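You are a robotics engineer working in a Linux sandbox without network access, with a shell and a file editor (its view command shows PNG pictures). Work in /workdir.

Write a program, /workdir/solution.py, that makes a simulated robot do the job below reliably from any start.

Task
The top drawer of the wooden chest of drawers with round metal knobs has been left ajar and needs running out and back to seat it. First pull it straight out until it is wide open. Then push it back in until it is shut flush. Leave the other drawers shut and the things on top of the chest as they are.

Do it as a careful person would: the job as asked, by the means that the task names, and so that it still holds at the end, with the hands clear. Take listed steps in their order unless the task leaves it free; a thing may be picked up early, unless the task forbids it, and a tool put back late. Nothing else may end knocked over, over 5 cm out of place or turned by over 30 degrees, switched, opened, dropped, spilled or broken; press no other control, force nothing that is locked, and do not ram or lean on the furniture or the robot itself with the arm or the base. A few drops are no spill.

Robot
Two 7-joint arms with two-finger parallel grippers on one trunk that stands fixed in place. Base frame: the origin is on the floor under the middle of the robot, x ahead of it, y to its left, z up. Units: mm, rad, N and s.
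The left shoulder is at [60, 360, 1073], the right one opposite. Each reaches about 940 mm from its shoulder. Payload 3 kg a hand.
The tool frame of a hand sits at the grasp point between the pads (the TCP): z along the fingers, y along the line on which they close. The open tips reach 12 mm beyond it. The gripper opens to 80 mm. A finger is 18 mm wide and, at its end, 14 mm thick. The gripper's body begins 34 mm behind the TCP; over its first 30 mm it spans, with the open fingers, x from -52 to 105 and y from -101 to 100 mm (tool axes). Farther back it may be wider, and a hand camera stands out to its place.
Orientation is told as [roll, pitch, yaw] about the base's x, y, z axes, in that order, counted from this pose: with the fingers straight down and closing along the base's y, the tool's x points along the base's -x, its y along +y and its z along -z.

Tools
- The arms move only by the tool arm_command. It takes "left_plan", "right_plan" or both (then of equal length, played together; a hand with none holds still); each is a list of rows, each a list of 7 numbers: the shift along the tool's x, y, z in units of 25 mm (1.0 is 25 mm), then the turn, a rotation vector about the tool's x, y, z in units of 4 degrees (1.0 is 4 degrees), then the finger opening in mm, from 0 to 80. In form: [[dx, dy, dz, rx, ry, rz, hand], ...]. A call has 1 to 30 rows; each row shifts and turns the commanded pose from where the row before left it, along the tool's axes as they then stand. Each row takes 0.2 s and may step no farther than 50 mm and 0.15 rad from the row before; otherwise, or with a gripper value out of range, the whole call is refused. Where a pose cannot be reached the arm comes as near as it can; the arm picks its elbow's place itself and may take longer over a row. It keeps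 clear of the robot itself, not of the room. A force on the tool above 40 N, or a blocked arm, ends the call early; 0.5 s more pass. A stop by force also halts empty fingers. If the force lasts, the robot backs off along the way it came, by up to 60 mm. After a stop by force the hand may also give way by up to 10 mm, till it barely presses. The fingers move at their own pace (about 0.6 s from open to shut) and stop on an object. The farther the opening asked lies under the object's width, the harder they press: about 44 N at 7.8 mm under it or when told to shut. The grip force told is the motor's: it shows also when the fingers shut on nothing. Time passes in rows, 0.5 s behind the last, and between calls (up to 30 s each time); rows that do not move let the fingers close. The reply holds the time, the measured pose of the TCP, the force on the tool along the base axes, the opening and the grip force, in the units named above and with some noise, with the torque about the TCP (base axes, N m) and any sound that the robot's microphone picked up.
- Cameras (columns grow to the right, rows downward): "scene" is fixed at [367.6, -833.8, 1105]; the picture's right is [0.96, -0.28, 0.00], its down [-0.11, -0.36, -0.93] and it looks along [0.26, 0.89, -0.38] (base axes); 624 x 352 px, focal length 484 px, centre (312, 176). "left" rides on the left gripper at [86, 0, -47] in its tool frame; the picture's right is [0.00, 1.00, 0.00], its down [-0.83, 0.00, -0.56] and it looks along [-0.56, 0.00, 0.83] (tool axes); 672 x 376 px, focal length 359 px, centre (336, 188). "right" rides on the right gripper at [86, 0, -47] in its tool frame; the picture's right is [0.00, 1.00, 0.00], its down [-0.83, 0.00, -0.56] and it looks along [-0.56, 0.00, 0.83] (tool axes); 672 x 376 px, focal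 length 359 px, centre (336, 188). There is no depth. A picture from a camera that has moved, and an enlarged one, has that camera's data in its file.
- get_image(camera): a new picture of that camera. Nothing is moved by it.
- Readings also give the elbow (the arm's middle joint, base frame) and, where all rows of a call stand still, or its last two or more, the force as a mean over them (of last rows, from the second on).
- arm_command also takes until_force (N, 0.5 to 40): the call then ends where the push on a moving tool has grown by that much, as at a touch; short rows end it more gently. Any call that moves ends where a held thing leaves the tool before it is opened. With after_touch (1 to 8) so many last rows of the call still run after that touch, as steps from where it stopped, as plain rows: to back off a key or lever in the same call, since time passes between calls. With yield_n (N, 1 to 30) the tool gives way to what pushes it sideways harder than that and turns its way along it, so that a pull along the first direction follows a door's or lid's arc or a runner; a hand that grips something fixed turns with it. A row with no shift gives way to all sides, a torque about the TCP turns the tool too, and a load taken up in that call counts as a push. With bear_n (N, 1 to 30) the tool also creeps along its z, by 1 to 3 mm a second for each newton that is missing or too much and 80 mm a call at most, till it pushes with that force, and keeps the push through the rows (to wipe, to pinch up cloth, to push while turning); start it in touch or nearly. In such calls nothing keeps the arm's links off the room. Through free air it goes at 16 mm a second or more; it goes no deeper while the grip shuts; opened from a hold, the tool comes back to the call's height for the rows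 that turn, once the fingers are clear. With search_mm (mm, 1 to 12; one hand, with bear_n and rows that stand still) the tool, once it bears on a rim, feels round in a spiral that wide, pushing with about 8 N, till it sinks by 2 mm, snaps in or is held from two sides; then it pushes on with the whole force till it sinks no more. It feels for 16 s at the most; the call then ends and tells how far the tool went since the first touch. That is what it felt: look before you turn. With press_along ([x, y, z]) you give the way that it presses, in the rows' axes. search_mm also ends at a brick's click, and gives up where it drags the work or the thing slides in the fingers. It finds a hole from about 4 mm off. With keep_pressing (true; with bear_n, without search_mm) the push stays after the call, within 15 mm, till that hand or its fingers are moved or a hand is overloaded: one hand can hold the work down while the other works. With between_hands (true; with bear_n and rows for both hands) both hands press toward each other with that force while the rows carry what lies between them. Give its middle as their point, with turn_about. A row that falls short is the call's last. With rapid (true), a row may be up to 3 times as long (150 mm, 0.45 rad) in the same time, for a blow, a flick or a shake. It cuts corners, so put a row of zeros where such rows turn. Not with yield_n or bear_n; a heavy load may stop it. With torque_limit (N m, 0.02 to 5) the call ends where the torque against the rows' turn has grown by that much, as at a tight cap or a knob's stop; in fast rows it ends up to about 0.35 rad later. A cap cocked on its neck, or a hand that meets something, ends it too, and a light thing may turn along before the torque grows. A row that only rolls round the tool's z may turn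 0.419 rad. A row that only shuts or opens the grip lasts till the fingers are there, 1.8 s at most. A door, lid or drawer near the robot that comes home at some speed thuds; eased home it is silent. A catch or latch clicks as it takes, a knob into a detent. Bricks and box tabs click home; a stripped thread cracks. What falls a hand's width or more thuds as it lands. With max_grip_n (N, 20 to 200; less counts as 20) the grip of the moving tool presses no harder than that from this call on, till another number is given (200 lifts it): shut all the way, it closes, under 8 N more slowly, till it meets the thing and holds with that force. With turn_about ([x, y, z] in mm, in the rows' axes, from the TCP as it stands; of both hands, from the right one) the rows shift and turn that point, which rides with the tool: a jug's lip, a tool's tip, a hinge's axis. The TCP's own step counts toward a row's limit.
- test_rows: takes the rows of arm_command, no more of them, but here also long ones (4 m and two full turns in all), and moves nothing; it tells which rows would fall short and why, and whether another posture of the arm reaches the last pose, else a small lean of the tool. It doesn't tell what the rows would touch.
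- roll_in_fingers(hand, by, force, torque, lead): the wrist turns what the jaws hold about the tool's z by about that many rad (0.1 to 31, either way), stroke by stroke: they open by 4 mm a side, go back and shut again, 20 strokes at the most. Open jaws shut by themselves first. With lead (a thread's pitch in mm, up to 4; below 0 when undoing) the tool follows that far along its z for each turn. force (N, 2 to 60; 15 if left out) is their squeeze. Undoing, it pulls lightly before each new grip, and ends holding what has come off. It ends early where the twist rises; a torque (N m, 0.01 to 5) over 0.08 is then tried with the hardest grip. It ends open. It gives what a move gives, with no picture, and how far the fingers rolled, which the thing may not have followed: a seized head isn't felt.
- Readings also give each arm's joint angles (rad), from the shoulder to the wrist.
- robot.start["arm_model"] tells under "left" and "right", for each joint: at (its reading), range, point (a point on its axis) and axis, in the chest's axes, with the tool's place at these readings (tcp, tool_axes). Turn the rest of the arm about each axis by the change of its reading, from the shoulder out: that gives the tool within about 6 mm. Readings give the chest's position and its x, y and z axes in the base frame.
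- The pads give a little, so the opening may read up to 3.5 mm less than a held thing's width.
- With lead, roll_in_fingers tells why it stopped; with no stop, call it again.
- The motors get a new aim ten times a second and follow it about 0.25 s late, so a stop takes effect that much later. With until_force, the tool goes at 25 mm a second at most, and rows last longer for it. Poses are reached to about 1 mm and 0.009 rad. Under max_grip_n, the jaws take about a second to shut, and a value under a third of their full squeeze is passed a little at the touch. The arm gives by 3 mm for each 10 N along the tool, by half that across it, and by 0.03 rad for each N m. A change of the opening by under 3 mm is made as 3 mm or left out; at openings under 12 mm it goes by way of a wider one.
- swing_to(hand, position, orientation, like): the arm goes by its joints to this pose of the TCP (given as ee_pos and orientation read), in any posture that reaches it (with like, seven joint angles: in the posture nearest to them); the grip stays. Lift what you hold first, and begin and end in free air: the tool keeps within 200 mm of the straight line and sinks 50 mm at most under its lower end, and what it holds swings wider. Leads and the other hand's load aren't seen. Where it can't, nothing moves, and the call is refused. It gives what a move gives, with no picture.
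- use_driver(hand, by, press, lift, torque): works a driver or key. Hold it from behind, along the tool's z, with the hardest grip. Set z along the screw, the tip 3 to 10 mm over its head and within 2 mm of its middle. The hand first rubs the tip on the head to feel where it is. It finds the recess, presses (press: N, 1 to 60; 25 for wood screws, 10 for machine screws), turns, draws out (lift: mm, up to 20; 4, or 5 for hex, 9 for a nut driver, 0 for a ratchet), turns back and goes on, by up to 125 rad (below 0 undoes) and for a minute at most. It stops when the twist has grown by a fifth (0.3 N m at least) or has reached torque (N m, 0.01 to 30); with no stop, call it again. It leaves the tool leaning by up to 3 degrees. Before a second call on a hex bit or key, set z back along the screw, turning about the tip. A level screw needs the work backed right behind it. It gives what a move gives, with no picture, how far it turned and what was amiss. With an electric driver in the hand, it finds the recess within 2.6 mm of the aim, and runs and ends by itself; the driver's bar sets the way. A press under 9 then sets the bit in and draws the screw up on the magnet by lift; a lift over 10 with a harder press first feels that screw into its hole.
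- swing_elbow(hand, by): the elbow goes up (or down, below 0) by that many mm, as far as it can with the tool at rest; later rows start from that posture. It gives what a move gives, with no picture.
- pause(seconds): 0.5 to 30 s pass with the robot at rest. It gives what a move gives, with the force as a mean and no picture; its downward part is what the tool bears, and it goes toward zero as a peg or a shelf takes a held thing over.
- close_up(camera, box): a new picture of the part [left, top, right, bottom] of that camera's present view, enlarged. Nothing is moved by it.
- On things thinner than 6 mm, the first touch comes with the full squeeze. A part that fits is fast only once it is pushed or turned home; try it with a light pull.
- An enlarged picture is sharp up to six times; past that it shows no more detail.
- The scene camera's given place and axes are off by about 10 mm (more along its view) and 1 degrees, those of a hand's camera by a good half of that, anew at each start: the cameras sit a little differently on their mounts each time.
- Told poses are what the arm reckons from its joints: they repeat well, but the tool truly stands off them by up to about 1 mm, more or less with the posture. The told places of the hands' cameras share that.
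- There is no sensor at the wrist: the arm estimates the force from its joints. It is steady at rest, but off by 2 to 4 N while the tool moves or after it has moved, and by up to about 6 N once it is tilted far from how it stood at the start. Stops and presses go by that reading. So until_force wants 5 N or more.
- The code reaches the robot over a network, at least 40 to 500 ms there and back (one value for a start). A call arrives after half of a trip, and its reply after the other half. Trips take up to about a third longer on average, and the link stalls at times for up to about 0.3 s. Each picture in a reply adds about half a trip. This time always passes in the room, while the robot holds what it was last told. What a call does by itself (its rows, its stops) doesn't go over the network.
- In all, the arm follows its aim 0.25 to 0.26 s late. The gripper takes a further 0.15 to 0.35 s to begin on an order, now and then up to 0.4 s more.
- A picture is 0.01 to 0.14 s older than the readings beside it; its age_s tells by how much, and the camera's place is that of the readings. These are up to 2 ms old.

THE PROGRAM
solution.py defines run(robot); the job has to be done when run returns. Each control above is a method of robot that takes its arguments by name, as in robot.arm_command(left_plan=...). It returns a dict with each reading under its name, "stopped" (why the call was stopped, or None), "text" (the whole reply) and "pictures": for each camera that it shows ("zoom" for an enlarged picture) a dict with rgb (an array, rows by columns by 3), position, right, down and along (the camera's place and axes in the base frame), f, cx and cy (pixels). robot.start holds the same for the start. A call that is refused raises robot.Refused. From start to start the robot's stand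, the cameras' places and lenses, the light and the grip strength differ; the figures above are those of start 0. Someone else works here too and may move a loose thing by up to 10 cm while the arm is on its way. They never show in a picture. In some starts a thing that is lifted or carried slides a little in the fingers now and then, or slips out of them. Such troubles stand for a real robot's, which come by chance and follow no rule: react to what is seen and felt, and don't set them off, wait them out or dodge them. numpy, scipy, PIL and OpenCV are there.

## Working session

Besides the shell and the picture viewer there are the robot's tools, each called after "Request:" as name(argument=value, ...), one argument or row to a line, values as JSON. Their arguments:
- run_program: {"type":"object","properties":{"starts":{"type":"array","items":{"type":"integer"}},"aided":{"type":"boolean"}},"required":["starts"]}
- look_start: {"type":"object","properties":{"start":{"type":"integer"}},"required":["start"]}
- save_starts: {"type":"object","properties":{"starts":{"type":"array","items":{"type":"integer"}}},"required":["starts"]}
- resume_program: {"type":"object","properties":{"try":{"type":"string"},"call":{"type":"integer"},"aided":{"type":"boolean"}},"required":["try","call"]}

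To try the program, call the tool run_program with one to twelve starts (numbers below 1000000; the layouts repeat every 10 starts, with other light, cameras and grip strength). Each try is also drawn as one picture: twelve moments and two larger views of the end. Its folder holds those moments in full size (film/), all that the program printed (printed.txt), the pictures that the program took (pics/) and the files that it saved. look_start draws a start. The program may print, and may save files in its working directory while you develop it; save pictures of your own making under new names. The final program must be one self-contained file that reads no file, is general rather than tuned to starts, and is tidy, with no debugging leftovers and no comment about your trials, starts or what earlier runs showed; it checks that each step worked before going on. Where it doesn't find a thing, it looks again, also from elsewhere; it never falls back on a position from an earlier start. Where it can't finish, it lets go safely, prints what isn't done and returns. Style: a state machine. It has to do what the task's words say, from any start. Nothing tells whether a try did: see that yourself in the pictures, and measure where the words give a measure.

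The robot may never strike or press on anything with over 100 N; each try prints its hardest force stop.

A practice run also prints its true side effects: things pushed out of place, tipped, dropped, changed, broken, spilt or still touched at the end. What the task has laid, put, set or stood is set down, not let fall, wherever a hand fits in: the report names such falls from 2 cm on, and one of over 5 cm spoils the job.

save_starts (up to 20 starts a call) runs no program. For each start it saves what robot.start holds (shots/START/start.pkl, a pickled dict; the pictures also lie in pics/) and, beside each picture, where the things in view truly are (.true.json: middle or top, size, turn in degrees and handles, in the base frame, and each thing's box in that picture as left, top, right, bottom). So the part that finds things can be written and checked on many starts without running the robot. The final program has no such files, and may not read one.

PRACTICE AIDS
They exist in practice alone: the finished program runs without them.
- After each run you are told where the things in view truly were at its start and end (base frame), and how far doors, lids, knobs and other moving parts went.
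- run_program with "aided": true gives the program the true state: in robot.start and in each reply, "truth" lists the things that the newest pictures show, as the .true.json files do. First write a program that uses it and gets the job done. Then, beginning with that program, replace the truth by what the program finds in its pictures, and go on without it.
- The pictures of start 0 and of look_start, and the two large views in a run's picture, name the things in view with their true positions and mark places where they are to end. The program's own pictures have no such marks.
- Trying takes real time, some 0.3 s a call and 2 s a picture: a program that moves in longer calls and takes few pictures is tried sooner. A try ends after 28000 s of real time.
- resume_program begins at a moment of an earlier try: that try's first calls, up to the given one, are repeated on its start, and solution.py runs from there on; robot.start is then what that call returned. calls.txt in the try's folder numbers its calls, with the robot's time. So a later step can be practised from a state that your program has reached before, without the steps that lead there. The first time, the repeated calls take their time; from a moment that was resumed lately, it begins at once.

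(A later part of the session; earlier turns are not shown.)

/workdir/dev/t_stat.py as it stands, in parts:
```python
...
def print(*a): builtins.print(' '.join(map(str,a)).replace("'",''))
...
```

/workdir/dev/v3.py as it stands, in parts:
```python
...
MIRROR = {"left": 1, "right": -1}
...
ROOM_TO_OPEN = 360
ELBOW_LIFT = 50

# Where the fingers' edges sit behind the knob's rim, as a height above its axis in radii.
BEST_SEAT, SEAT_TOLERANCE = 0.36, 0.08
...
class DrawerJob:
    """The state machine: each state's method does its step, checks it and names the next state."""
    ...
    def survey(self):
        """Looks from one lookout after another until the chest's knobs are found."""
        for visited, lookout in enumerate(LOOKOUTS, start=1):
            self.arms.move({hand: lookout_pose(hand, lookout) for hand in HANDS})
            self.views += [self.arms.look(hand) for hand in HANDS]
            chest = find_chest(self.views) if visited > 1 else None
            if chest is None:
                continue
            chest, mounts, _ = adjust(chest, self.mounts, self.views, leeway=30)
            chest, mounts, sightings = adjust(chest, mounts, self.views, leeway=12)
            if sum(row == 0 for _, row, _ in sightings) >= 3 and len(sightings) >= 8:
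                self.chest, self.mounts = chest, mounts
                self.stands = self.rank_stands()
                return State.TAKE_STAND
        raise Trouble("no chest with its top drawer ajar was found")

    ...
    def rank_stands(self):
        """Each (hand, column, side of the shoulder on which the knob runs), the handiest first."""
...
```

```bash
cd /workdir && python3 dev/t_stat.py 'runs/021_*'; cut -c1-230 runs/021_start57/log.txt
```

```text
021_start42 w [34.0, 31.7, 34.0] out [-11.4, -11.8, -11.9] pullw 31.5..31.7 grip 29.8 run 16..17 ends [(28.7, END, 342.4), (31.0, END, -0.9)] clr [42] {F40: 0, chg: 2, blk: 0, body: 0} 
021_start54 w [34.1, 32.3, 34.1] out [-11.3, -11.5, -11.8] pullw 32.1..32.3 grip 23.3 run 16..18 ends [(28.2, END, 343.4), (33.9, END, 0.2)] clr [64] {F40: 0, chg: 2, blk: 0, body: 0} 
021_start56 w [34.0, 31.6, 34.2] out [-11.3, -11.6, -12.2] pullw 31.6..31.6 grip 19.8 run 13..15 ends [(24.7, END, 343.9), (28.0, END, 0.7)] clr [40] {F40: 0, chg: 2, blk: 0, body: 0} 
021_start57 w [34.2, 32.0, 34.2, 31.6, 34.2] out [-11.3, -11.6, -11.5, -12.0, -12.3] pullw 25.6..32.0 grip 24.3 run 16..19 ends [(4.1, KNO, 284.7), (29.0, END, 344.1), (27.5, END, 0.9)] clr [41, 40] {F40: 0, chg: 4, blk: 0, body: 0} [survey, take_stand, sight, grasp, seat_fingers, pull, inspect, grasp, seat_fingers, pull, grasp, push, inspect, withdraw]
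survey -> TAKE_STAND t=4.7 knob=[645.2  53.3 696.6] hd=0.12 open=50.1 d=30.9 None None rest=[0. 0. 0.] grip=None q=None
take_stand -> SIGHT t=13.9 knob=[645.2  53.3 696.6] hd=0.12 open=50.1 d=30.9 left 1 rest=[0. 0. 0.] grip=0.0 q=[1.909, 1.129, -0.96, 2.337, -0.457, 0.136, 1.511]
sight -> GRASP t=24.6 knob=[643.5  53.2 698. ] hd=-0.04 open=50.1 d=30.9 left 1 rest=[0. 0. 0.] grip=0.0 q=[1.581, 1.279, -0.916, 2.009, -0.442, 0.115, 1.4]
grip_at 0.0 out=-11.3 w=34.2 TRUE 50.0 out -8.8 up 0.9
grasp -> SEAT t=31.1 knob=[643.5  53.2 698. ] hd=-0.04 open=50.1 d=30.9 left 1 rest=[-2.1  0.  -0.9] grip=24.3 q=[1.375, 1.332, -0.88, 1.787, -0.435, 0.154, 1.306]
grip_at 14.2 out=-11.6 w=32.0 TRUE 50.0 out -9.1 up 13.8
seat_fingers -> PULL t=37.3 knob=[643.5  53.2 698. ] hd=-0.04 open=50.1 d=30.9 left 1 rest=[-1.7 -0.5 -0.7] grip=24.5 q=[1.389, 1.309, -0.887, 1.794, -0.433, 0.166, 1.297]
drag 2 [655.1  45.6 709.7] F=[ 6.2 -4.8  0.9] w=32.0 TRUE 50.0 out -9.1 up 13.8  
drag 2 [655.1  45.6 709.8] F=[11.8 -5.   0.8] w=32.0 TRUE 50.0 out -9.1 up 13.9  
drag 2 [655.   45.6 709.8] F=[17.6 -7.1  0.8] w=32.0 TRUE 50.1 out -9.0 up 13.9  
drag 2 [653.3  45.7 709.7] F=[17.2 -8.  -0.2] w=32.0 TRUE 51.5 out -9.3 up 13.8  
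drag 2 [651.1  45.5 710. ] F=[17.7 -6.3  0.1] w=32.0 TRUE 53.8 out -9.1 up 14.1  
drag 2 [648.7  45.5 710. ] F=[18.6 -7.2 -1.3] w=32.0 TRUE 56.3 out -8.7 up 14.1  
try_drawer limit=35.0 res=18.6 None open=56.5
drag 50 [599.6  45.6 709.8] F=[19.4 -6.4 -1.3] w=32.0 TRUE 105.2 out -8.6 up 13.9  
drag 50 [550.6  45.7 710. ] F=[17.7 -3.6 -3. ] w=32.0 TRUE 154.3 out -8.6 up 14.0  
drag 50 [500.6  45.5 710.1] F=[19.5 -4.6 -6. ] w=32.0 TRUE 204.1 out -8.6 up 14.2  
drag 50 [451.8  45.  711.3] F=[19.2 -4.8 -6.1] w=31.6 TRUE 252.5 out -8.8 up 15.5  
drag 50 [420.5  43.5 712.9] F=[ 2.3 -3.5 -2.3] w=29.2 TRUE 284.4 out -8.5 up 17.7 stopped in row 14 (left hand): the force on the tool changed by as much as was asked; the  
drag 2 [420.5  42.3 715.1] F=[ 4.1 -3.   0.1] w=25.6 TRUE 284.2 out -8.5 up 20.2  
try_drawer limit=29.2 res=4.1 Ending.KNOB_LOST open=284.7
pull -> INSPECT t=66.0 knob=[408.9  53.3 698. ] hd=-0.04 open=284.7 d=30.9 left 1 rest=[-1.7 -0.5 -0.7] grip=24.2 q=[2.018, 1.162, -0.913, 2.367, -0.347, 0.164, 1.525]
inspect -> GRASP t=69.8 knob=[408.9  53.3 698. ] hd=-0.04 open=284.7 d=30.9 left 1 rest=[-1.7 -0.5 -0.7] grip=0.0 q=[2.21, 0.927, -1.0, 2.433, -0.346, 0.394, 1.464]
grip_at 0.0 out=-11.5 w=34.2 TRUE 284.2 out -8.4 up 0.8
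grasp -> SEAT t=76.9 knob=[408.9  53.3 698. ] hd=-0.04 open=284.7 d=30.9 left 1 rest=[-1.8 -0.5 -0.8] grip=24.3 q=[2.002, 1.206, -0.887, 2.363, -0.318, 0.131, 1.529]
grip_at 14.2 out=-12.0 w=31.6 TRUE 284.1 out -8.9 up 15.2
seat_fingers -> PULL t=83.2 knob=[408.9  53.3 698. ] hd=-0.04 open=284.7 d=30.9 left 1 rest=[-1.1 -0.1  0.3] grip=23.5 q=[2.007, 1.166, -0.902, 2.367, -0.321, 0.155, 1.501]
drag 2 [420.9  44.9 710.9] F=[ 5.8 -5.5 -0.6] w=31.6 TRUE 284.1 out -8.9 up 15.2  
drag 2 [420.8  45.  710.9] F=[12.  -7.6 -0.6] w=31.6 TRUE 284.1 out -8.8 up 15.2  
drag 2 [420.7  45.  711. ] F=[18.2 -9.4 -0.6] w=31.6 TRUE 284.2 out -8.7 up 15.3  
drag 2 [419.   45.1 710.8] F=[17.8 -9.  -0.8] w=31.6 TRUE 285.7 out -9.0 up 15.0  
drag 2 [416.8  45.  710.9] F=[18.5 -8.7 -2. ] w=31.6 TRUE 287.8 out -8.8 up 15.2  
drag 2 [414.9  45.1 711.1] F=[18.4 -8.3 -1.2] w=31.6 TRUE 289.9 out -8.9 up 15.3  
try_drawer limit=29.2 res=18.4 None open=290.7
drag 50 [363.9  45.1 710.8] F=[17.9 -6.9  0. ] w=31.6 TRUE 340.7 out -8.9 up 15.0  
drag 50 [361.6  45.1 710.9] F=[ 2.  -2.9 -0.8] w=31.6 TRUE 343.0 out -8.6 up 15.1 stopped in row 3 (left hand): the force on the tool changed by as much as was asked; the c 
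drag 2 [361.7  45.  710.9] F=[ 6.3 -4.4 -2.7] w=31.6 TRUE 343.0 out -8.7 up 15.2  
drag 2 [361.7  45.  710.9] F=[11.9 -6.7 -2.4] w=31.6 TRUE 343.0 out -8.7 up 15.2  
drag 2 [361.6  45.  710.9] F=[17.9 -8.7 -2.5] w=31.6 TRUE 343.0 out -8.6 up 15.2  
drag 2 [361.6  45.  710.9] F=[23.3 -8.7 -2.5] w=31.6 TRUE 343.0 out -8.6 up 15.2  
drag 2 [361.5  45.1 711. ] F=[ 29.  -11.1  -2.5] w=31.6 TRUE 343.0 out -8.5 up 15.2  
try_drawer limit=27.9 res=29.0 Ending.END_STOP open=344.1
pull -> GRASP t=99.8 knob=[349.5  53.4 698. ] hd=-0.04 open=344.1 d=30.9 left 1 rest=[-1.1 -0.1  0.3] grip=24.0 q=[2.164, 1.121, -0.88, 2.452, -0.278, 0.22, 1.566]
grip_at 0.0 out=-12.3 w=34.2 TRUE 343.0 out -8.8 up 0.6
grasp -> PUSH t=108.3 knob=[349.5  53.4 698. ] hd=-0.04 open=344.1 d=30.9 left 1 rest=[-1.4  0.4  0.7] grip=24.5 q=[2.142, 1.15, -0.855, 2.449, -0.262, 0.185, 1.559]
drag 2 [361.8  52.5 697.6] F=[-5.9  1.3 -0.6] w=34.2 TRUE 343.0 out -8.8 up 0.6  
drag 2 [361.9  52.5 697.6] F=[-11.5   1.   -0.6] w=34.2 TRUE 342.9 out -8.9 up 0.6  
drag 2 [362.   52.5 697.6] F=[-16.8   3.2  -0.3] w=34.2 TRUE 342.8 out -9.0 up 0.6  
drag 2 [363.5  52.4 697.5] F=[-15.2   3.4  -0.1] w=34.2 TRUE 341.2 out -8.5 up 0.8  
drag 2 [365.4  52.5 697.7] F=[-15.6   2.5  -0.8] w=34.2 TRUE 339.4 out -8.4 up 0.6  
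drag 2 [368.2  52.5 697.4] F=[-15.6   2.4   0.4] w=34.2 TRUE 336.5 out -9.2 up 0.8  
try_drawer limit=35.0 res=15.6 None open=337.7
drag 50 [419.2  52.4 697.3] F=[-16.4   2.   -0.2] w=34.2 TRUE 285.9 out -9.2 up 0.9  
drag 50 [470.2  52.3 697.3] F=[-15.9   2.2   0.1] w=34.2 TRUE 234.7 out -9.2 up 1.0  
drag 50 [497.1  52.5 697.5] F=[ 4.5 -3.7 -0.4] w=34.2 TRUE 207.7 out -9.1 up 0.7 stopped in row 12 (left hand): the force on the tool changed by as much as was asked; the  
drag 2 [497.1  52.5 697.5] F=[-2.2 -1.8  3.6] w=34.2 TRUE 207.7 out -9.1 up 0.7  
drag 2 [497.1  52.5 697.5] F=[-7.9  0.2  4.2] w=34.2 TRUE 207.7 out -9.1 up 0.7  
drag 2 [497.2  52.5 697.5] F=[-13.9   0.4   4.6] w=34.2 TRUE 207.7 out -9.2 up 0.7  
drag 2 [498.7  52.4 697.6] F=[-17.5   1.3   4.3] w=34.2 TRUE 206.4 out -8.7 up 0.7  
drag 2 [500.1  52.6 697.4] F=[-16.9   3.9   4.9] w=34.2 TRUE 204.8 out -9.1 up 0.7  
drag 2 [502.3  52.2 697.4] F=[-16.3   3.3   3.9] w=34.2 TRUE 202.6 out -9.3 up 1.0  
try_drawer limit=25.9 res=16.3 None open=203.6
drag 50 [553.1  52.4 697.3] F=[-16.9   3.3   4.5] w=34.2 TRUE 152.0 out -9.1 up 0.9  
drag 50 [604.9  52.4 697.4] F=[-15.9   2.2   4.2] w=34.2 TRUE 100.1 out -8.9 up 0.8  
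drag 50 [655.6  52.7 697.4] F=[-16.4   3.6   5.4] w=34.2 TRUE 49.4 out -8.6 up 0.7  
drag 50 [705.   52.6 697.4] F=[-1.4 -0.4  2.1] w=34.2 TRUE -0.0 out -9.0 up 0.7 stopped in row 20 (left hand): the force on the tool changed by as much as was asked; the  ['heard: click']
drag 2 [705.   52.6 697.4] F=[-8.6  2.1  3.9] w=34.2 TRUE -0.0 out -9.0 up 0.7  
drag 2 [705.   52.6 697.4] F=[-14.2   2.2   4.3] w=34.2 TRUE -0.0 out -9.0 up 0.7  
drag 2 [705.   52.6 697.4] F=[-20.4   4.4   6.1] w=34.2 TRUE -0.0 out -9.0 up 0.7  
drag 2 [705.   52.6 697.4] F=[-27.5   6.2   7.5] w=34.2 TRUE -0.0 out -9.0 up 0.7  
try_drawer limit=26.4 res=27.5 Ending.END_STOP open=0.9
push -> INSPECT t=155.1 knob=[692.7  53.2 698. ] hd=-0.04 open=0.9 d=30.9 left 1 rest=[-1.4  0.4  0.7] grip=23.7 q=[1.251, 1.388, -0.862, 1.607, -0.312, 0.208, 1.143]
inspect -> WITHDRAW t=158.8 knob=[694.   53.2 698. ] hd=-0.04 open=-0.4 d=30.9 left 1 rest=[-1.4  0.4  0.7] grip=0.0 q=[1.447, 1.178, -0.92, 1.806, -0.33, 0.267, 1.122]
withdraw -> DONE t=162.4 knob=[694.   53.2 698. ] hd=-0.04 open=-0.4 d=30.9 left 1 rest=[-1.4  0.4  0.7] grip=0.1 q=[1.051, 0.387, -0.461, 2.03, 0.03, 0.548, 0.614]
```

```bash
cd /workdir && cat > dev/force_a.py <<'EOF'


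# forced: give up with the drawer wide open, after all the lookouts and a refused first stand
_find = find_chest
def find_chest(views):
    return _find(views) if len(views) >= 12 else None
_reach = DrawerJob.stroke_is_in_reach
_calls = []
def _r(self):
    _calls.append(1)
    ok = _reach(self)
    print("reach", self.hand, self.column, self.side, ok)
    return ok and len(_calls) > 1
DrawerJob.stroke_is_in_reach = _r
EOF
cat dev/v3.py dev/force_a.py dev/trace.py > solution.py
```

```text
(no output)
```

Request:
run_program(
  starts=[60,61,62,64],
  aided=true,
)

```text
start 60: the program ran to its end; ended at 176 s after 95 calls; force stops 0; side effects: none; picture: runs/022_start60/film.png
truly, at the start (base frame, mm): top chest drawer middle [867.0, -300.0, 679.0], slid to 50.0 (shut 0.0, open 343.0); kitchen scale tare button middle [842.0, 25.0, 819.0], slid to -0.0 (shut 0.0, open 2.0); microfibre cloth middle [915.0, -467.0, 803.0], its own corners [[782.0, -340.0, 803.0], [787.0, -590.0, 803.0], [1039.0, -588.0, 803.0], [1035.0, -339.0, 804.0]], 100% lying open; index card middle [858.0, -150.0, 800.0], turned -90.0 degrees; kitchen scale middle [928.0, 80.0, 809.0], turned -90.0 degrees
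truly, at the end (base frame, mm): top chest drawer middle [917.0, -300.0, 679.0], slid to 0.0 (shut 0.0, open 343.0); index card middle [858.0, -150.0, 800.0], turned -90.0 degrees; kitchen scale tare button middle [842.0, 25.0, 819.0], slid to -0.0 (shut 0.0, open 2.0); kitchen scale middle [928.0, 80.0, 809.0], turned -90.0 degrees; ink pad middle [1068.0, -220.0, 808.0], turned -90.0 degrees
truly, parts that move: top chest drawer slides from 0 (shut) to 343 (open) mm: 50 at the start, 0 to 343 on the way, 0 at the end; kitchen scale tare button slides from 0 (shut) to 2 (open) mm: -0 at the start, -0 to -0 on the way, -0 at the end; second chest drawer slides from 0 (shut) to 343 (open) mm: 0 at the start, 0 to 0 on the way, 0 at the end
reach right 1 1 True
reach left 1 -1 True
reach left 1 -1 True
The top drawer was pulled out to its end stop, about 343 mm.
It is shut, -1.7 mm from the plane of the other drawers as measured.

start 61: the program ran to its end; ended at 163 s after 89 calls; force stops 0; side effects: none; picture: runs/022_start61/film.png
truly, at the start (base frame, mm): top chest drawer middle [817.0, -200.0, 679.0], slid to 50.0 (shut 0.0, open 343.0); microfibre cloth middle [865.0, -367.0, 803.0], its own corners [[732.0, -240.0, 803.0], [737.0, -490.0, 803.0], [989.0, -488.0, 803.0], [985.0, -239.0, 804.0]], 100% lying open; ink pad middle [1018.0, -120.0, 808.0], turned -90.0 degrees; tape measure middle [877.0, 50.0, 686.0], turned 20.0 degrees; kitchen scale middle [878.0, 180.0, 809.0], turned -90.0 degrees; second chest drawer middle [866.0, -200.0, 514.0], slid to 0.0 (shut 0.0, open 343.0)
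truly, at the end (base frame, mm): top chest drawer middle [867.0, -200.0, 679.0], slid to 0.0 (shut 0.0, open 343.0); kitchen scale tare button middle [792.0, 125.0, 819.0], slid to -0.0 (shut 0.0, open 2.0); index card middle [808.0, -50.0, 800.0], turned -90.0 degrees; kitchen scale middle [878.0, 180.0, 809.0], turned -90.0 degrees; tape measure middle [927.0, 50.0, 686.0], turned 20.0 degrees
truly, parts that move: top chest drawer slides from 0 (shut) to 343 (open) mm: 50 at the start, 0 to 343 on the way, 0 at the end; second chest drawer slides from 0 (shut) to 343 (open) mm: 0 at the start, 0 to 0 on the way, 0 at the end; kitchen scale tare button slides from 0 (shut) to 2 (open) mm: -0 at the start, -0 to -0 on the way, -0 at the end
reach left 1 -1 True
reach right 1 1 True
reach right 1 1 True
The top drawer was pulled out to its end stop, about 344 mm.
It is shut, +1.7 mm from the plane of the other drawers as measured.

start 62: the program ran to its end; ended at 170 s after 88 calls; force stops 0; side effects: none; picture: runs/022_start62/film.png
truly, at the start (base frame, mm): top chest drawer middle [867.0, -350.0, 679.0], slid to 50.0 (shut 0.0, open 343.0); kitchen scale tare button middle [842.0, -25.0, 819.0], slid to -0.0 (shut 0.0, open 2.0); kitchen scale middle [928.0, 30.0, 809.0], turned -90.0 degrees; index card middle [858.0, -200.0, 800.0], turned -90.0 degrees; tape measure middle [927.0, -100.0, 686.0], turned 20.0 degrees
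truly, at the end (base frame, mm): top chest drawer middle [917.0, -350.0, 679.0], slid to 0.0 (shut 0.0, open 343.0); tumbler middle [888.0, -750.0, 846.0], turned 0.0 degrees; microfibre cloth middle [915.0, -517.0, 803.0], its own corners [[782.0, -390.0, 803.0], [787.0, -640.0, 803.0], [1039.0, -638.0, 803.0], [1035.0, -389.0, 804.0]], 100% lying open
truly, parts that move: top chest drawer slides from 0 (shut) to 343 (open) mm: 50 at the start, -0 to 343 on the way, 0 at the end; kitchen scale tare button slides from 0 (shut) to 2 (open) mm: -0 at the start, -0 to -0 on the way, -0 at the end; second chest drawer slides from 0 (shut) to 343 (open) mm: 0 at the start, 0 to 0 on the way, 0 at the end
reach right 1 1 True
reach right -1 -1 True
reach right -1 -1 True
The top drawer was pulled out to its end stop, about 344 mm.
It is shut, -0.8 mm from the plane of the other drawers as measured.

start 64: the program ran to its end; ended at 31 s after 21 calls; force stops 0; side effects: none; picture: runs/022_start64/film.png
truly, at the start (base frame, mm): top chest drawer middle [896.0, 401.0, 679.0], slid to 50.0 (shut 0.0, open 343.0); kitchen scale tare button middle [648.0, 613.0, 819.0], slid to -0.0 (shut 0.0, open 2.0); kitchen scale middle [670.0, 713.0, 809.0], turned -45.0 degrees; index card middle [783.0, 501.0, 800.0], turned -45.0 degrees; tape measure middle [762.0, 620.0, 686.0], turned 65.0 degrees
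truly, at the end (base frame, mm): top chest drawer middle [896.0, 401.0, 679.0], slid to 50.0 (shut 0.0, open 343.0); kitchen scale tare button middle [648.0, 613.0, 819.0], slid to -0.0 (shut 0.0, open 2.0); index card middle [783.0, 501.0, 800.0], turned -45.0 degrees
truly, parts that move: top chest drawer slides from 0 (shut) to 343 (open) mm: 50 at the start, 50 to 50 on the way, 50 at the end; kitchen scale tare button slides from 0 (shut) to 2 (open) mm: -0 at the start, -0 to -0 on the way, -0 at the end
Not done: the top drawer was not pulled wide open.
Not done: the top drawer was not seen shut flush.
Trouble: no hand can take a knob and run the drawer all the way.
```

```bash
cd /workdir && cp dev/v3.py dev/v4.py && python3 - <<'EOF'
p='dev/v4.py'
s=open(p).read()
s=s.replace("self.stands = self.rank_stands()\n","self.stands = self.rank_stands() * TRIES_PER_STAND\n")
s=s.replace("ELBOW_LIFT = 50\n","ELBOW_LIFT = 50\nTRIES_PER_STAND = 2\n")
open(p,'w').write(s)
EOF
cat > dev/force_b.py <<'EOF'


# forced: bad forearm roll
def _p(self):
    inward = -self.side * MIRROR[self.hand]
    shoulder = 1.8 * inward - float(self.chest.heading) * MIRROR[self.hand]
    return [shoulder, 1.2, -0.95 * inward, 2.3, 0.8 * inward, 0.15, 0.1 * inward]
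DrawerJob.low_elbow_posture = _p
EOF
cat dev/v4.py dev/force_b.py dev/trace.py > solution.py
```

```text
(no output)
```

Request:
run_program(
  starts=[60,61],
  aided=true,
)

```text
start 60: the program ran to its end; ended at 139 s after 71 calls; force stops 0; side effects: none; picture: runs/023_start60/film.png
truly, at the start (base frame, mm): top chest drawer middle [867.0, -300.0, 679.0], slid to 50.0 (shut 0.0, open 343.0); kitchen scale tare button middle [842.0, 25.0, 819.0], slid to -0.0 (shut 0.0, open 2.0); microfibre cloth middle [915.0, -467.0, 803.0], its own corners [[782.0, -340.0, 803.0], [787.0, -590.0, 803.0], [1039.0, -588.0, 803.0], [1035.0, -339.0, 804.0]], 100% lying open; index card middle [858.0, -150.0, 800.0], turned -90.0 degrees; kitchen scale middle [928.0, 80.0, 809.0], turned -90.0 degrees
truly, at the end (base frame, mm): top chest drawer middle [917.0, -300.0, 679.0], slid to 0.0 (shut 0.0, open 343.0); kitchen scale tare button middle [842.0, 25.0, 819.0], slid to -0.0 (shut 0.0, open 2.0); index card middle [858.0, -150.0, 800.0], turned -90.0 degrees; kitchen scale middle [928.0, 80.0, 809.0], turned -90.0 degrees; tape measure middle [977.0, -50.0, 686.0], turned 20.0 degrees
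truly, parts that move: top chest drawer slides from 0 (shut) to 343 (open) mm: 50 at the start, -0 to 343 on the way, 0 at the end; kitchen scale tare button slides from 0 (shut) to 2 (open) mm: -0 at the start, -0 to -0 on the way, -0 at the end; second chest drawer slides from 0 (shut) to 343 (open) mm: 0 at the start, 0 to 0 on the way, 0 at the end
The top drawer was pulled out to its end stop, about 344 mm.
It is shut, -0.6 mm from the plane of the other drawers as measured.

start 61: the program ran to its end; ended at 148 s after 86 calls; force stops 0; side effects: none; picture: runs/023_start61/film.png
truly, at the start (base frame, mm): top chest drawer middle [817.0, -200.0, 679.0], slid to 50.0 (shut 0.0, open 343.0); microfibre cloth middle [865.0, -367.0, 803.0], its own corners [[732.0, -240.0, 803.0], [737.0, -490.0, 803.0], [989.0, -488.0, 803.0], [985.0, -239.0, 804.0]], 100% lying open; ink pad middle [1018.0, -120.0, 808.0], turned -90.0 degrees; tape measure middle [877.0, 50.0, 686.0], turned 20.0 degrees; kitchen scale middle [878.0, 180.0, 809.0], turned -90.0 degrees; second chest drawer middle [866.0, -200.0, 514.0], slid to 0.0 (shut 0.0, open 343.0)
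truly, at the end (base frame, mm): top chest drawer middle [867.0, -200.0, 679.0], slid to -0.0 (shut 0.0, open 343.0); index card middle [808.0, -50.0, 800.0], turned -90.0 degrees; kitchen scale middle [878.0, 180.0, 809.0], turned -90.0 degrees; tumbler middle [838.0, -600.0, 846.0], turned 0.0 degrees; ink pad middle [1018.0, -120.0, 808.0], turned -90.0 degrees; microfibre cloth middle [865.0, -367.0, 803.0], its own corners [[732.0, -240.0, 803.0], [737.0, -490.0, 803.0], [989.0, -488.0, 803.0], [985.0, -239.0, 804.0]], 100% lying open
truly, parts that move: top chest drawer slides from 0 (shut) to 343 (open) mm: 50 at the start, -0 to 343 on the way, -0 at the end; second chest drawer slides from 0 (shut) to 343 (open) mm: 0 at the start, 0 to 0 on the way, 0 at the end; kitchen scale tare button slides from 0 (shut) to 2 (open) mm: -0 at the start, -0 to -0 on the way, -0 at the end
The top drawer was pulled out to its end stop, about 343 mm.
It is shut, -1.5 mm from the plane of the other drawers as measured.
```

```bash
cd /workdir && python3 dev/t_stat.py 'runs/023_*'; grep -n -- ' -> \|lift' runs/023_start61/log.txt | cut -c1-260; grep -l "robot's body" runs/*/log.txt runs/*/calls.txt runs/*/printed.txt 2>/dev/null
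```

```text
023_start60 w [34.0, 31.9, 34.0] out [-10.6, -10.8, -11.7] pullw 31.6..31.9 grip 28.7 run 13..17 ends [(31.1, END, 343.8), (24.9, END, 0.7)] clr [-2] {F40: 0, chg: 2, blk: 0, body: 0} 
023_start61 w [34.1, 31.6, 34.1] out [-11.3, -11.7, -11.7] pullw 29.4..31.6 grip 41.6 run 14..20 ends [(30.6, END, 343.4), (26.9, END, -0.2)] clr [5] {F40: 0, chg: 4, blk: 0, body: 0} 
1:survey -> TAKE_STAND t=5.1 knob=[643.1  54.7 698.4] hd=-0.02 open=50.0 d=31.8 None None rest=[0. 0. 0.] grip=None q=None
2:take_stand -> SIGHT t=14.9 knob=[643.1  54.7 698.4] hd=-0.02 open=50.0 d=31.8 left 1 rest=[0. 0. 0.] grip=0.0 q=[2.138, 1.428, -0.932, 2.302, 0.853, 0.222, 0.522]
3:sight -> GRASP t=25.8 knob=[643.4  53.5 698.5] hd=-0.10 open=49.7 d=31.8 left 1 rest=[0. 0. 0.] grip=0.1 q=[1.784, 1.557, -0.956, 1.967, 0.792, 0.194, 0.469]
5:grasp -> SEAT t=32.4 knob=[643.4  53.5 698.5] hd=-0.10 open=49.7 d=31.8 left 1 rest=[ 1.9 -0.4 -1. ] grip=41.6 q=[1.576, 1.604, -0.981, 1.763, 0.689, 0.197, 0.49]
7:seat_fingers -> PULL t=38.5 knob=[643.4  53.5 698.5] hd=-0.10 open=49.7 d=31.8 left 1 rest=[ 2.7 -0.2 -0.5] grip=41.6 q=[1.587, 1.587, -0.995, 1.768, 0.679, 0.215, 0.489]
34:pull -> GRASP t=83.0 knob=[349.7  54.  698.5] hd=-0.10 open=343.4 d=31.8 left 1 rest=[ 2.7 -0.2 -0.5] grip=42.2 q=[2.274, 1.239, -0.866, 2.459, 0.227, 0.208, 1.189]
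36:grasp -> PUSH t=91.9 knob=[349.7  54.  698.5] hd=-0.10 open=343.4 d=31.8 left 1 rest=[ 1.2 -1.4  1.6] grip=41.7 q=[2.21, 1.218, -0.843, 2.454, 0.061, 0.182, 1.319]
65:push -> INSPECT t=140.5 knob=[693.3  53.4 698.5] hd=-0.10 open=-0.2 d=31.8 left 1 rest=[ 1.2 -1.4  1.6] grip=41.5 q=[1.299, 1.438, -0.901, 1.62, -0.101, 0.19, 1.0]
66:inspect -> WITHDRAW t=144.1 knob=[694.6  53.4 698.5] hd=-0.10 open=-1.5 d=31.8 left 1 rest=[ 1.2 -1.4  1.6] grip=0.0 q=[1.496, 1.23, -0.96, 1.813, -0.122, 0.264, 0.965]
67:withdraw -> DONE t=147.8 knob=[694.6  53.4 698.5] hd=-0.10 open=-1.5 d=31.8 left 1 rest=[ 1.2 -1.4  1.6] grip=0.1 q=[1.178, 0.419, -0.59, 2.023, 0.131, 0.557, 0.548]
runs/008_start21/log.txt
runs/008_start27/log.txt
runs/011_start42/log.txt
runs/003_start1/printed.txt
runs/006_start0/printed.txt
runs/006_start2/printed.txt
runs/006_start7/printed.txt
runs/007_start1/printed.txt
runs/007_start3/printed.txt
```

```bash
cd /workdir && for d in 008_start21 008_start27 011_start42; do echo == $d; grep -n -B2 -A6 "robot's body" runs/$d/log.txt | cut -c1-330 | head -24; done; grep -n "def low_elbow_posture" -A8 runs/011_start42/solution.py
```

```text
== 008_start21
15-go left [585.9   47.7  707.19] -> [585.8, 48.5, 707.4] [0.686, -0.658, -0.462] F [2.6, 1.5, 2.0] w 80.0 None t 26.0
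16-    q [1.682, 1.412, -0.923, 2.012, 0.26, 0.113, 0.852]
17:TEST left hand would fall short: row 19, 20, 21, 22 (row 19: the arm would meet the robot's body; short by 9.0 mm and 0.0 rad; another posture of the arm reaches the last pose)
18-go left [606.  53. 698.] -> [606.1, 53.2, 697.4] [0.686, -0.658, -0.462] F [4.2, 1.2, 1.3] w 80.0 None t 27.9
19-go left [646.  53. 698.] -> [645.5, 52.1, 698.5] [0.686, -0.658, -0.462] F [3.4, 0.7, 2.7] w 80.0 None t 30.1
20-GRIP now 50.0 slip 0.6 grip 36.0 q [1.52, 1.47, -0.93, 1.833, 0.236, 0.131, 0.819] []
21-go left [631.4  52.6 698.6] -> [636.5, 52.7, 698.6] [0.688, -0.662, -0.466] F [18.7, 1.1, 2.7] w 34.2 None t 34.1
22-    now 58.6 slip 0.9 grip 35.9 q [1.546, 1.466, -0.93, 1.862, 0.241, 0.122, 0.827] []
23-go left [616.5  52.7 698.6] -> [615.7, 52.7, 698.7] [0.688, -0.662, -0.466] F [18.0, 0.8, 3.3] w 34.2 None t 36.2
== 008_start27
15-go left [585.9   47.7  707.19] -> [585.9, 47.7, 708.0] [0.684, -0.66, -0.461] F [-0.9, 0.6, 2.4] w 80.1 None t 26.0
16-    q [1.686, 1.415, -0.925, 2.011, 0.279, 0.115, 0.838]
17:TEST left hand would fall short: row 19, 20, 21, 22 (row 19: the arm would meet the robot's body; short by 10.0 mm and 0.0 rad; another posture of the arm reaches the last pose)
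18-go left [606.  53. 698.] -> [606.1, 53.4, 697.3] [0.684, -0.66, -0.461] F [-1.6, 1.1, 2.7] w 80.1 None t 28.0
19-go left [646.  53. 698.] -> [646.1, 53.1, 698.3] [0.686, -0.66, -0.463] F [0.7, 0.5, 2.0] w 80.1 None t 30.4
20-GRIP now 50.0 slip 0.1 grip 28.3 q [1.522, 1.477, -0.932, 1.829, 0.253, 0.129, 0.806] []
21-go left [631.9  52.  697.7] -> [638.1, 52.1, 697.9] [0.688, -0.662, -0.468] F [18.6, -6.7, 1.8] w 34.2 None t 35.0
22-    now 57.8 slip 0.1 grip 28.3 q [1.545, 1.473, -0.93, 1.855, 0.257, 0.124, 0.813] []
23-go left [618.1  52.1 697.9] -> [617.4, 52.0, 697.8] [0.686, -0.661, -0.466] F [17.9, -5.2, 1.6] w 34.2 None t 37.1
== 011_start42
28-drag 50 [434.1 -95.9 698.9] F=[18.6  4.5  0. ] w=34.2  
29-      TRUE 304.4 rel 7.9
30:drag 50 [410.2 -95.6 699.6] F=[-7.   2.3 -1.5] w=34.2 stopped in row 11 (right hand): the arm was blocked (forearm on the robot's body); the com 
31-      TRUE 327.8 rel 7.8
32:drag 2 [410.3 -95.6 699.6] F=[-8.1  4.5 -2.2] w=34.0 stopped in row 2 (right hand): the arm was blocked (forearm on the robot's body); the comm 
33-      TRUE 327.8 rel 7.7
34:drag 2 [410.3 -95.6 699.6] F=[-3.1  4.1  1. ] w=34.0 stopped in row 2 (right hand): the arm was blocked (forearm on the robot's body); the comm 
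35-      TRUE 327.8 rel 7.7
36:drag 2 [410.3 -95.6 699.6] F=[-2.6  2.4  1.2] w=34.0 stopped in row 2 (right hand): the arm was blocked (forearm on the robot's body); the comm 
37-      TRUE 327.7 rel 7.7
38:drag 2 [410.3 -95.6 699.6] F=[-2.1  2.   1.1] w=34.0 stopped in row 2 (right hand): the arm was blocked (forearm on the robot's body); the comm 
39-      TRUE 327.7 rel 7.7
40:drag 2 [410.3 -95.6 699.6] F=[-1.9  1.6  1.1] w=34.0 stopped in row 2 (right hand): the arm was blocked (forearm on the robot's body); the comm 
41-      TRUE 327.7 rel 7.7
42:drag 2 [410.3 -95.6 699.6] F=[-0.6  1.8  1.4] w=34.0 stopped in row 2 (right hand): the arm was blocked (forearm on the robot's body); the comm 
43-      TRUE 327.7 rel 7.7
44:drag 2 [410.4 -95.6 699.6] F=[0.1 1.2 1.3] w=34.0 stopped in row 2 (right hand): the arm was blocked (forearm on the robot's body); the comm 
45-      TRUE 327.7 rel 7.6
46:drag 2 [410.4 -95.6 699.6] F=[-1.1  1.5  1.2] w=34.0 stopped in row 2 (right hand): the arm was blocked (forearm on the robot's body); the comm 
47-      TRUE 327.7 rel 7.6
48:drag 2 [410.4 -95.6 699.6] F=[-1.   0.5  0.9] w=34.0 stopped in row 2 (right hand): the arm was blocked (forearm on the robot's body); the comm 
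49-      TRUE 327.7 rel 7.6
50:drag 2 [410.4 -95.6 699.6] F=[0.4 1.1 1. ] w=34.0 stopped in row 2 (right hand): the arm was blocked (forearm on the robot's body); the comm 
51-      TRUE 327.7 rel 7.6
602:    def low_elbow_posture(self):
603-        """Joint angles with the elbow lowered on the knob's side, so that the wrist can tilt forward."""
604-        inward = -self.side * MIRROR[self.hand]
605-        shoulder = 1.8 * inward - float(self.chest.heading) * MIRROR[self.hand]
606-        return [shoulder, 1.3, -0.9 * inward, 2.3, 0.0, 0.15, 1.0 * inward]
607-
608-    def stroke_is_in_reach(self):
609-        openings = (self.chest.opening, ROOM_TO_OPEN, -2 * GRASP_DEPTH)
610-        places = [replace(self.chest, opening=opening).knob(0, self.column) for opening in openings]
```

```bash
cd /workdir && cat > dev/force_b.py <<'EOF'


# forced: bad forearm roll, no reach test
def _p(self):
    inward = -self.side * MIRROR[self.hand]
    shoulder = 1.8 * inward - float(self.chest.heading) * MIRROR[self.hand]
    return [shoulder, 1.45, -0.9 * inward, 2.3, 0.35 * inward, 0.15, 0.7 * inward]
DrawerJob.low_elbow_posture = _p
DrawerJob.stroke_is_in_reach = lambda self: True
EOF
cat dev/v4.py dev/force_b.py dev/trace.py > solution.py
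```

```text
(no output)
```

Request:
run_program(
  starts=[42,21],
  aided=true,
)

```text
start 42: the program ran to its end; ended at 111 s after 73 calls; force stops 0; side effects: none; picture: runs/024_start42/film.png
truly, at the start (base frame, mm): top chest drawer middle [867.0, -350.0, 679.0], slid to 50.0 (shut 0.0, open 343.0); kitchen scale middle [928.0, 30.0, 809.0], turned -90.0 degrees; index card middle [858.0, -200.0, 800.0], turned -90.0 degrees; microfibre cloth middle [915.0, -517.0, 803.0], its own corners [[782.0, -390.0, 803.0], [787.0, -640.0, 803.0], [1039.0, -638.0, 803.0], [1035.0, -389.0, 804.0]], 100% lying open; tape measure middle [927.0, -100.0, 686.0], turned 20.0 degrees
truly, at the end (base frame, mm): top chest drawer middle [574.0, -350.0, 679.0], slid to 343.0 (shut 0.0, open 343.0); tape measure middle [634.0, -100.0, 686.0], turned 20.0 degrees
truly, parts that move: top chest drawer slides from 0 (shut) to 343 (open) mm: 50 at the start, 49.8 to 343 on the way, 343 at the end; kitchen scale tare button slides from 0 (shut) to 2 (open) mm: -0 at the start, -0 to -0 on the way, -0 at the end; second chest drawer slides from 0 (shut) to 343 (open) mm: 0 at the start, 0 to 0 on the way, 0 at the end
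The top drawer was pulled out to its end stop, about 342 mm.
Not done: the top drawer was not seen shut flush.
Trouble: something is in the arm's way.

start 21: the program ran to its end; ended at 156 s after 93 calls; force stops 1, the hardest at 40 N; side effects: none; picture: runs/024_start21/film.png
truly, at the start (base frame, mm): top chest drawer middle [817.0, -200.0, 679.0], slid to 50.0 (shut 0.0, open 343.0); index card middle [808.0, -50.0, 800.0], turned -90.0 degrees; microfibre cloth middle [865.0, -367.0, 803.0], its own corners [[732.0, -240.0, 803.0], [737.0, -490.0, 803.0], [989.0, -488.0, 803.0], [985.0, -239.0, 804.0]], 100% lying open; kitchen scale tare button middle [792.0, 125.0, 819.0], slid to -0.0 (shut 0.0, open 2.0); kitchen scale middle [878.0, 180.0, 809.0], turned -90.0 degrees; ink pad middle [1018.0, -120.0, 808.0], turned -90.0 degrees; second chest drawer middle [866.0, -200.0, 514.0], slid to 0.0 (shut 0.0, open 343.0); tape measure middle [877.0, 50.0, 686.0], turned 20.0 degrees
truly, at the end (base frame, mm): top chest drawer middle [867.0, -200.0, 679.0], slid to 0.0 (shut 0.0, open 343.0); index card middle [808.0, -50.0, 800.0], turned -90.0 degrees; kitchen scale tare button middle [792.0, 125.0, 819.0], slid to -0.0 (shut 0.0, open 2.0); kitchen scale middle [878.0, 180.0, 809.0], turned -90.0 degrees; tumbler middle [838.0, -600.0, 846.0], turned 0.0 degrees; ink pad middle [1018.0, -120.0, 808.0], turned -90.0 degrees; microfibre cloth middle [865.0, -367.0, 803.0], its own corners [[732.0, -240.0, 803.0], [737.0, -490.0, 803.0], [989.0, -488.0, 803.0], [985.0, -239.0, 804.0]], 100% lying open
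truly, parts that move: top chest drawer slides from 0 (shut) to 343 (open) mm: 50 at the start, -0 to 343 on the way, 0 at the end; kitchen scale tare button slides from 0 (shut) to 2 (open) mm: -0 at the start, -0 to -0 on the way, -0 at the end; second chest drawer slides from 0 (shut) to 343 (open) mm: 0 at the start, 0 to 0 on the way, 0 at the end; dial turns from 0 (shut) to 355 (open) degrees: 0 at the start, 0 to 0 on the way, 0 at the end
The top drawer was pulled out to its end stop, about 342 mm.
It is shut, -1.2 mm from the plane of the other drawers as measured.
```

```bash
cd /workdir && python3 dev/t_stat.py 'runs/024_*'; for d in runs/024_*; do echo == $d; grep -n -B2 -A6 "robot's body" $d/log.txt | cut -c1-330 | head -40; done
```

```text
024_start21 w [34.1, 31.6, 34.1, 31.9, 34.1] out [-11.0, -11.1, -9.8, -10.1, -10.3] pullw 26.9..31.8 grip 36.4 run 13..19 ends [(23.6, KNO, 342.8), (33.9, END, 341.9), (25.2, END, -1.2)] clr [49, 44] {F40: 1, chg: 1, blk: 1, body: 1} [survey, take_stand, sight, grasp, seat_fingers, pull, inspect, grasp, seat_fingers, pull, grasp, push, inspect, withdraw]
024_start42 w [34.2, 31.5, 34.0, 31.9] out [-11.4, -11.8, -10.6, -10.8] pullw 23.1..31.7 grip 30.5 run 18..19 ends [(30.9, END, 341.9)] clr [-1, -3] {F40: 0, chg: 3, blk: 0, body: 0} [survey, take_stand, sight, grasp, seat_fingers, pull, inspect, grasp, seat_fingers, pull, withdraw]
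== runs/024_start21
17-drag 50 [500.2  45.4 711.9] F=[16.2 -4.4 -5.3] w=31.4 TRUE 204.4 out -8.2 up 15.8  
18-drag 50 [450.9  45.3 711.9] F=[16.3 -4.1 -7.5] w=31.4 TRUE 253.5 out -8.9 up 15.9  
19:drag 50 [402.5  44.3 712.8] F=[ 4.1 -2.2  2.9] w=29.6 TRUE 302.7 out -9.5 up 17.2 stopped in row 20 (left hand): the arm was blocked (forearm on the robot's body); the comm 
20-lift_elbow [402.5  44.1 712.9] F=[ 7.6 -2.   5. ] w=29.1 q=[2.053, 1.143, -0.906, 2.389, -0.414, 0.187, 1.609] 'time_s: 66.0\nleft_ee_pos: [402.5, 44.1, 712.9]\nleft_orientation: [0.696, -0.674, -0.48]\nleft_force: [7.6, -2.0, 5.0]\nleft_ft_torque: [0.14, 0.45, -0.07]\nleft_grip_width: 29.1\nleft_gripper_force: 35.8\nleft_joi
21-drag 2 [402.5  44.1 712.9] F=[10.  -3.7  2.9] w=29.1 TRUE 302.7 out -9.5 up 17.4  
22-drag 2 [402.5  44.1 712.9] F=[15.7 -5.2  2.5] w=29.1 TRUE 302.8 out -9.5 up 17.4  
23-drag 2 [401.3  44.4 712.9] F=[18.9 -5.3  2.2] w=29.1 TRUE 303.8 out -9.3 up 17.2  
24-drag 2 [399.5  43.8 712.9] F=[18.6 -6.1  2.5] w=29.1 TRUE 305.7 out -9.5 up 17.5  
25-drag 2 [397.6  44.1 712.9] F=[18.5 -5.9  2.2] w=29.1 TRUE 307.4 out -8.6 up 17.4  
== runs/024_start42
```

```bash
cd /workdir && tail -12 runs/024_start42/calls.txt | cut -c1-260; tail -22 runs/024_start42/log.txt | cut -c1-220; sed -n 26,45p runs/024_start21/log.txt | cut -c1-220
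```

```text
62 97.5 s arm_command
63 98.4 s arm_command
64 99.4 s arm_command
65 100.3 s arm_command
66 101.3 s arm_command
67 102.3 s arm_command
68 104.5 s arm_command
69 106.0 s arm_command
70 106.7 s arm_command
71 107.9 s arm_command
72 108.9 s arm_command
73 111.2 s arm_command
pull -> INSPECT t=70.9 knob=[451.4 -97.3 698. ] hd=-0.04 open=291.3 d=30.3 right 1 rest=[0.8 0.5 1. ] grip=29.9 q=[2.004, 1.328, -0.859, 2.389, 0.461, 0.019, 0.838]
inspect -> GRASP t=74.7 knob=[452.9 -97.3 698. ] hd=-0.04 open=289.8 d=30.3 right 1 rest=[0.8 0.5 1. ] grip=0.0 q=[2.267, 1.199, -1.005, 2.487, 0.436, 0.236, 0.838]
grip_at 0.0 out=-10.6 w=34.0 TRUE 291.2 out -8.5 up 0.4
grasp -> SEAT t=81.1 knob=[452.9 -97.3 698. ] hd=-0.04 open=289.8 d=30.3 right 1 rest=[ 0.2 -0.6  0.3] grip=30.1 q=[1.951, 1.33, -0.855, 2.393, 0.195, -0.019, 1.075]
grip_at 14.1 out=-10.8 w=31.9 TRUE 291.1 out -8.7 up 14.2
seat_fingers -> PULL t=87.1 knob=[452.9 -97.3 698. ] hd=-0.04 open=289.8 d=30.3 right 1 rest=[ 0.9 -0.7  0.8] grip=30.2 q=[1.962, 1.297, -0.876, 2.398, 0.188, 0.005, 1.052]
drag 2 [463.7 -89.7 710.2] F=[6.4 3.4 0.1] w=31.7 TRUE 291.1 out -8.7 up 14.2  
drag 2 [463.7 -89.7 710.3] F=[12.   5.6  0.1] w=31.7 TRUE 291.1 out -8.7 up 14.3  
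drag 2 [463.6 -89.7 710.3] F=[18.3  5.9  0.3] w=31.7 TRUE 291.2 out -8.6 up 14.3  
drag 2 [462.4 -89.7 710.3] F=[19.   6.7 -0.2] w=31.7 TRUE 292.3 out -8.4 up 14.3  
drag 2 [459.8 -89.6 710.3] F=[18.4  6.7  0. ] w=31.7 TRUE 294.9 out -8.8 up 14.4  
drag 2 [458.  -89.7 710.2] F=[18.6  7.2  0. ] w=31.7 TRUE 296.8 out -9.0 up 14.2  
try_drawer limit=27.9 res=18.6 None open=295.5
drag 50 [411.8 -89.6 710.4] F=[ 4.2  2.5 -0.7] w=31.7 TRUE 343.0 out -8.8 up 14.4 stopped in row 20 (right hand): the force on the tool changed by as much as was asked; the 
drag 2 [411.8 -89.6 710.4] F=[ 6.4  3.7 -0.5] w=31.7 TRUE 343.0 out -8.8 up 14.4  
drag 2 [411.8 -89.6 710.4] F=[12.4  6.2 -0.5] w=31.7 TRUE 343.0 out -8.8 up 14.4  
drag 2 [411.8 -89.5 710.4] F=[18.8  6.6 -0.4] w=31.7 TRUE 343.0 out -8.8 up 14.5  
drag 2 [411.7 -89.5 710.4] F=[25.5  7.4 -0.4] w=31.7 TRUE 343.0 out -8.7 up 14.5  
drag 2 [411.6 -89.6 710.5] F=[30.9 10.3 -0.4] w=31.7 TRUE 343.0 out -8.6 up 14.5  
try_drawer limit=28.6 res=30.9 Ending.END_STOP open=341.9
pull -> GRASP t=102.3 knob=[400.8 -97.2 698. ] hd=-0.04 open=341.9 d=30.3 right 1 rest=[ 0.9 -0.7  0.8] grip=29.8 q=[2.126, 1.278, -0.853, 2.492, 0.239, 0.045, 1.119]
withdraw -> DONE t=111.2 knob=[400.8 -97.2 698. ] hd=-0.04 open=341.9 d=30.3 right 1 rest=[ 0.9 -0.7  0.8] grip=0.0 q=[2.859, 0.524, -1.674, 2.918, 0.483, 0.265, 0.66]
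drag 2 [395.5  44.  713. ] F=[19.2 -6.7  2.3] w=29.1 TRUE 309.8 out -9.5 up 17.5  
try_drawer limit=26.3 res=19.2 None open=309.4
drag 50 [362.1  43.9 713.3] F=[ 1.  -0.6  1.1] w=28.7 TRUE 343.0 out -9.1 up 17.8 stopped in row 16 (left hand): the force on the tool changed by as much as was asked; the  
drag 2 [362.1  43.9 713.6] F=[ 7.1 -3.4  4.2] w=28.2 TRUE 343.0 out -9.1 up 18.1  
drag 2 [362.1  43.8 713.8] F=[13.  -4.8  3.6] w=27.8 TRUE 343.0 out -9.1 up 18.3  
drag 2 [362.1  43.7 714. ] F=[18.2 -5.9  6.9] w=27.3 TRUE 343.0 out -9.1 up 18.5  
drag 2 [362.1  43.7 714.2] F=[23.6 -7.3  6.4] w=26.9 TRUE 343.0 out -9.1 up 18.7  
try_drawer limit=29.2 res=23.6 Ending.KNOB_LOST open=342.8
pull -> INSPECT t=79.2 knob=[351.   53.6 698.5] hd=-0.06 open=342.8 d=30.4 left 1 rest=[3.7 0.9 2.2] grip=36.0 q=[2.152, 1.101, -0.89, 2.45, -0.386, 0.223, 1.646]
inspect -> GRASP t=82.7 knob=[352.2  53.6 698.5] hd=-0.06 open=341.5 d=30.4 left 1 rest=[3.7 0.9 2.2] grip=0.2 q=[2.344, 0.845, -0.979, 2.492, -0.377, 0.489, 1.578]
grip_at 0.0 out=-9.8 w=34.1 TRUE 342.9 out -9.0 up 1.2
grasp -> SEAT t=88.9 knob=[352.2  53.6 698.5] hd=-0.06 open=341.5 d=30.4 left 1 rest=[4.3 2.7 1.8] grip=36.6 q=[2.126, 1.131, -0.86, 2.445, -0.36, 0.192, 1.635]
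grip_at 14.1 out=-10.1 w=31.9 TRUE 342.8 out -9.3 up 14.0
seat_fingers -> PULL t=94.6 knob=[352.2  53.6 698.5] hd=-0.06 open=341.5 d=30.4 left 1 rest=[3.3 2.3 2.6] grip=36.1 q=[2.136, 1.101, -0.88, 2.45, -0.361, 0.215, 1.618]
drag 2 [362.3  46.1 710.2] F=[ 5.6 -4.4 -0.4] w=31.8 TRUE 342.8 out -9.3 up 14.0  
drag 2 [362.3  46.1 710.2] F=[11.2 -6.2 -0.4] w=31.8 TRUE 342.9 out -9.3 up 14.0  
drag 2 [362.1  46.1 710.2] F=[16.8 -7.2 -0.2] w=31.8 TRUE 343.0 out -9.1 up 14.0  
drag 2 [362.1  46.1 710.2] F=[22.5 -8.1 -0.3] w=31.8 TRUE 343.0 out -9.1 up 14.0  
drag 2 [362.   46.1 710.3] F=[ 27.8 -10.   -0.4] w=31.8 TRUE 343.0 out -9.0 up 14.1  
drag 2 [361.9  46.2 710.3] F=[ 33.9 -11.5  -0.3] w=31.8 TRUE 343.0 out -8.9 up 14.0  
```

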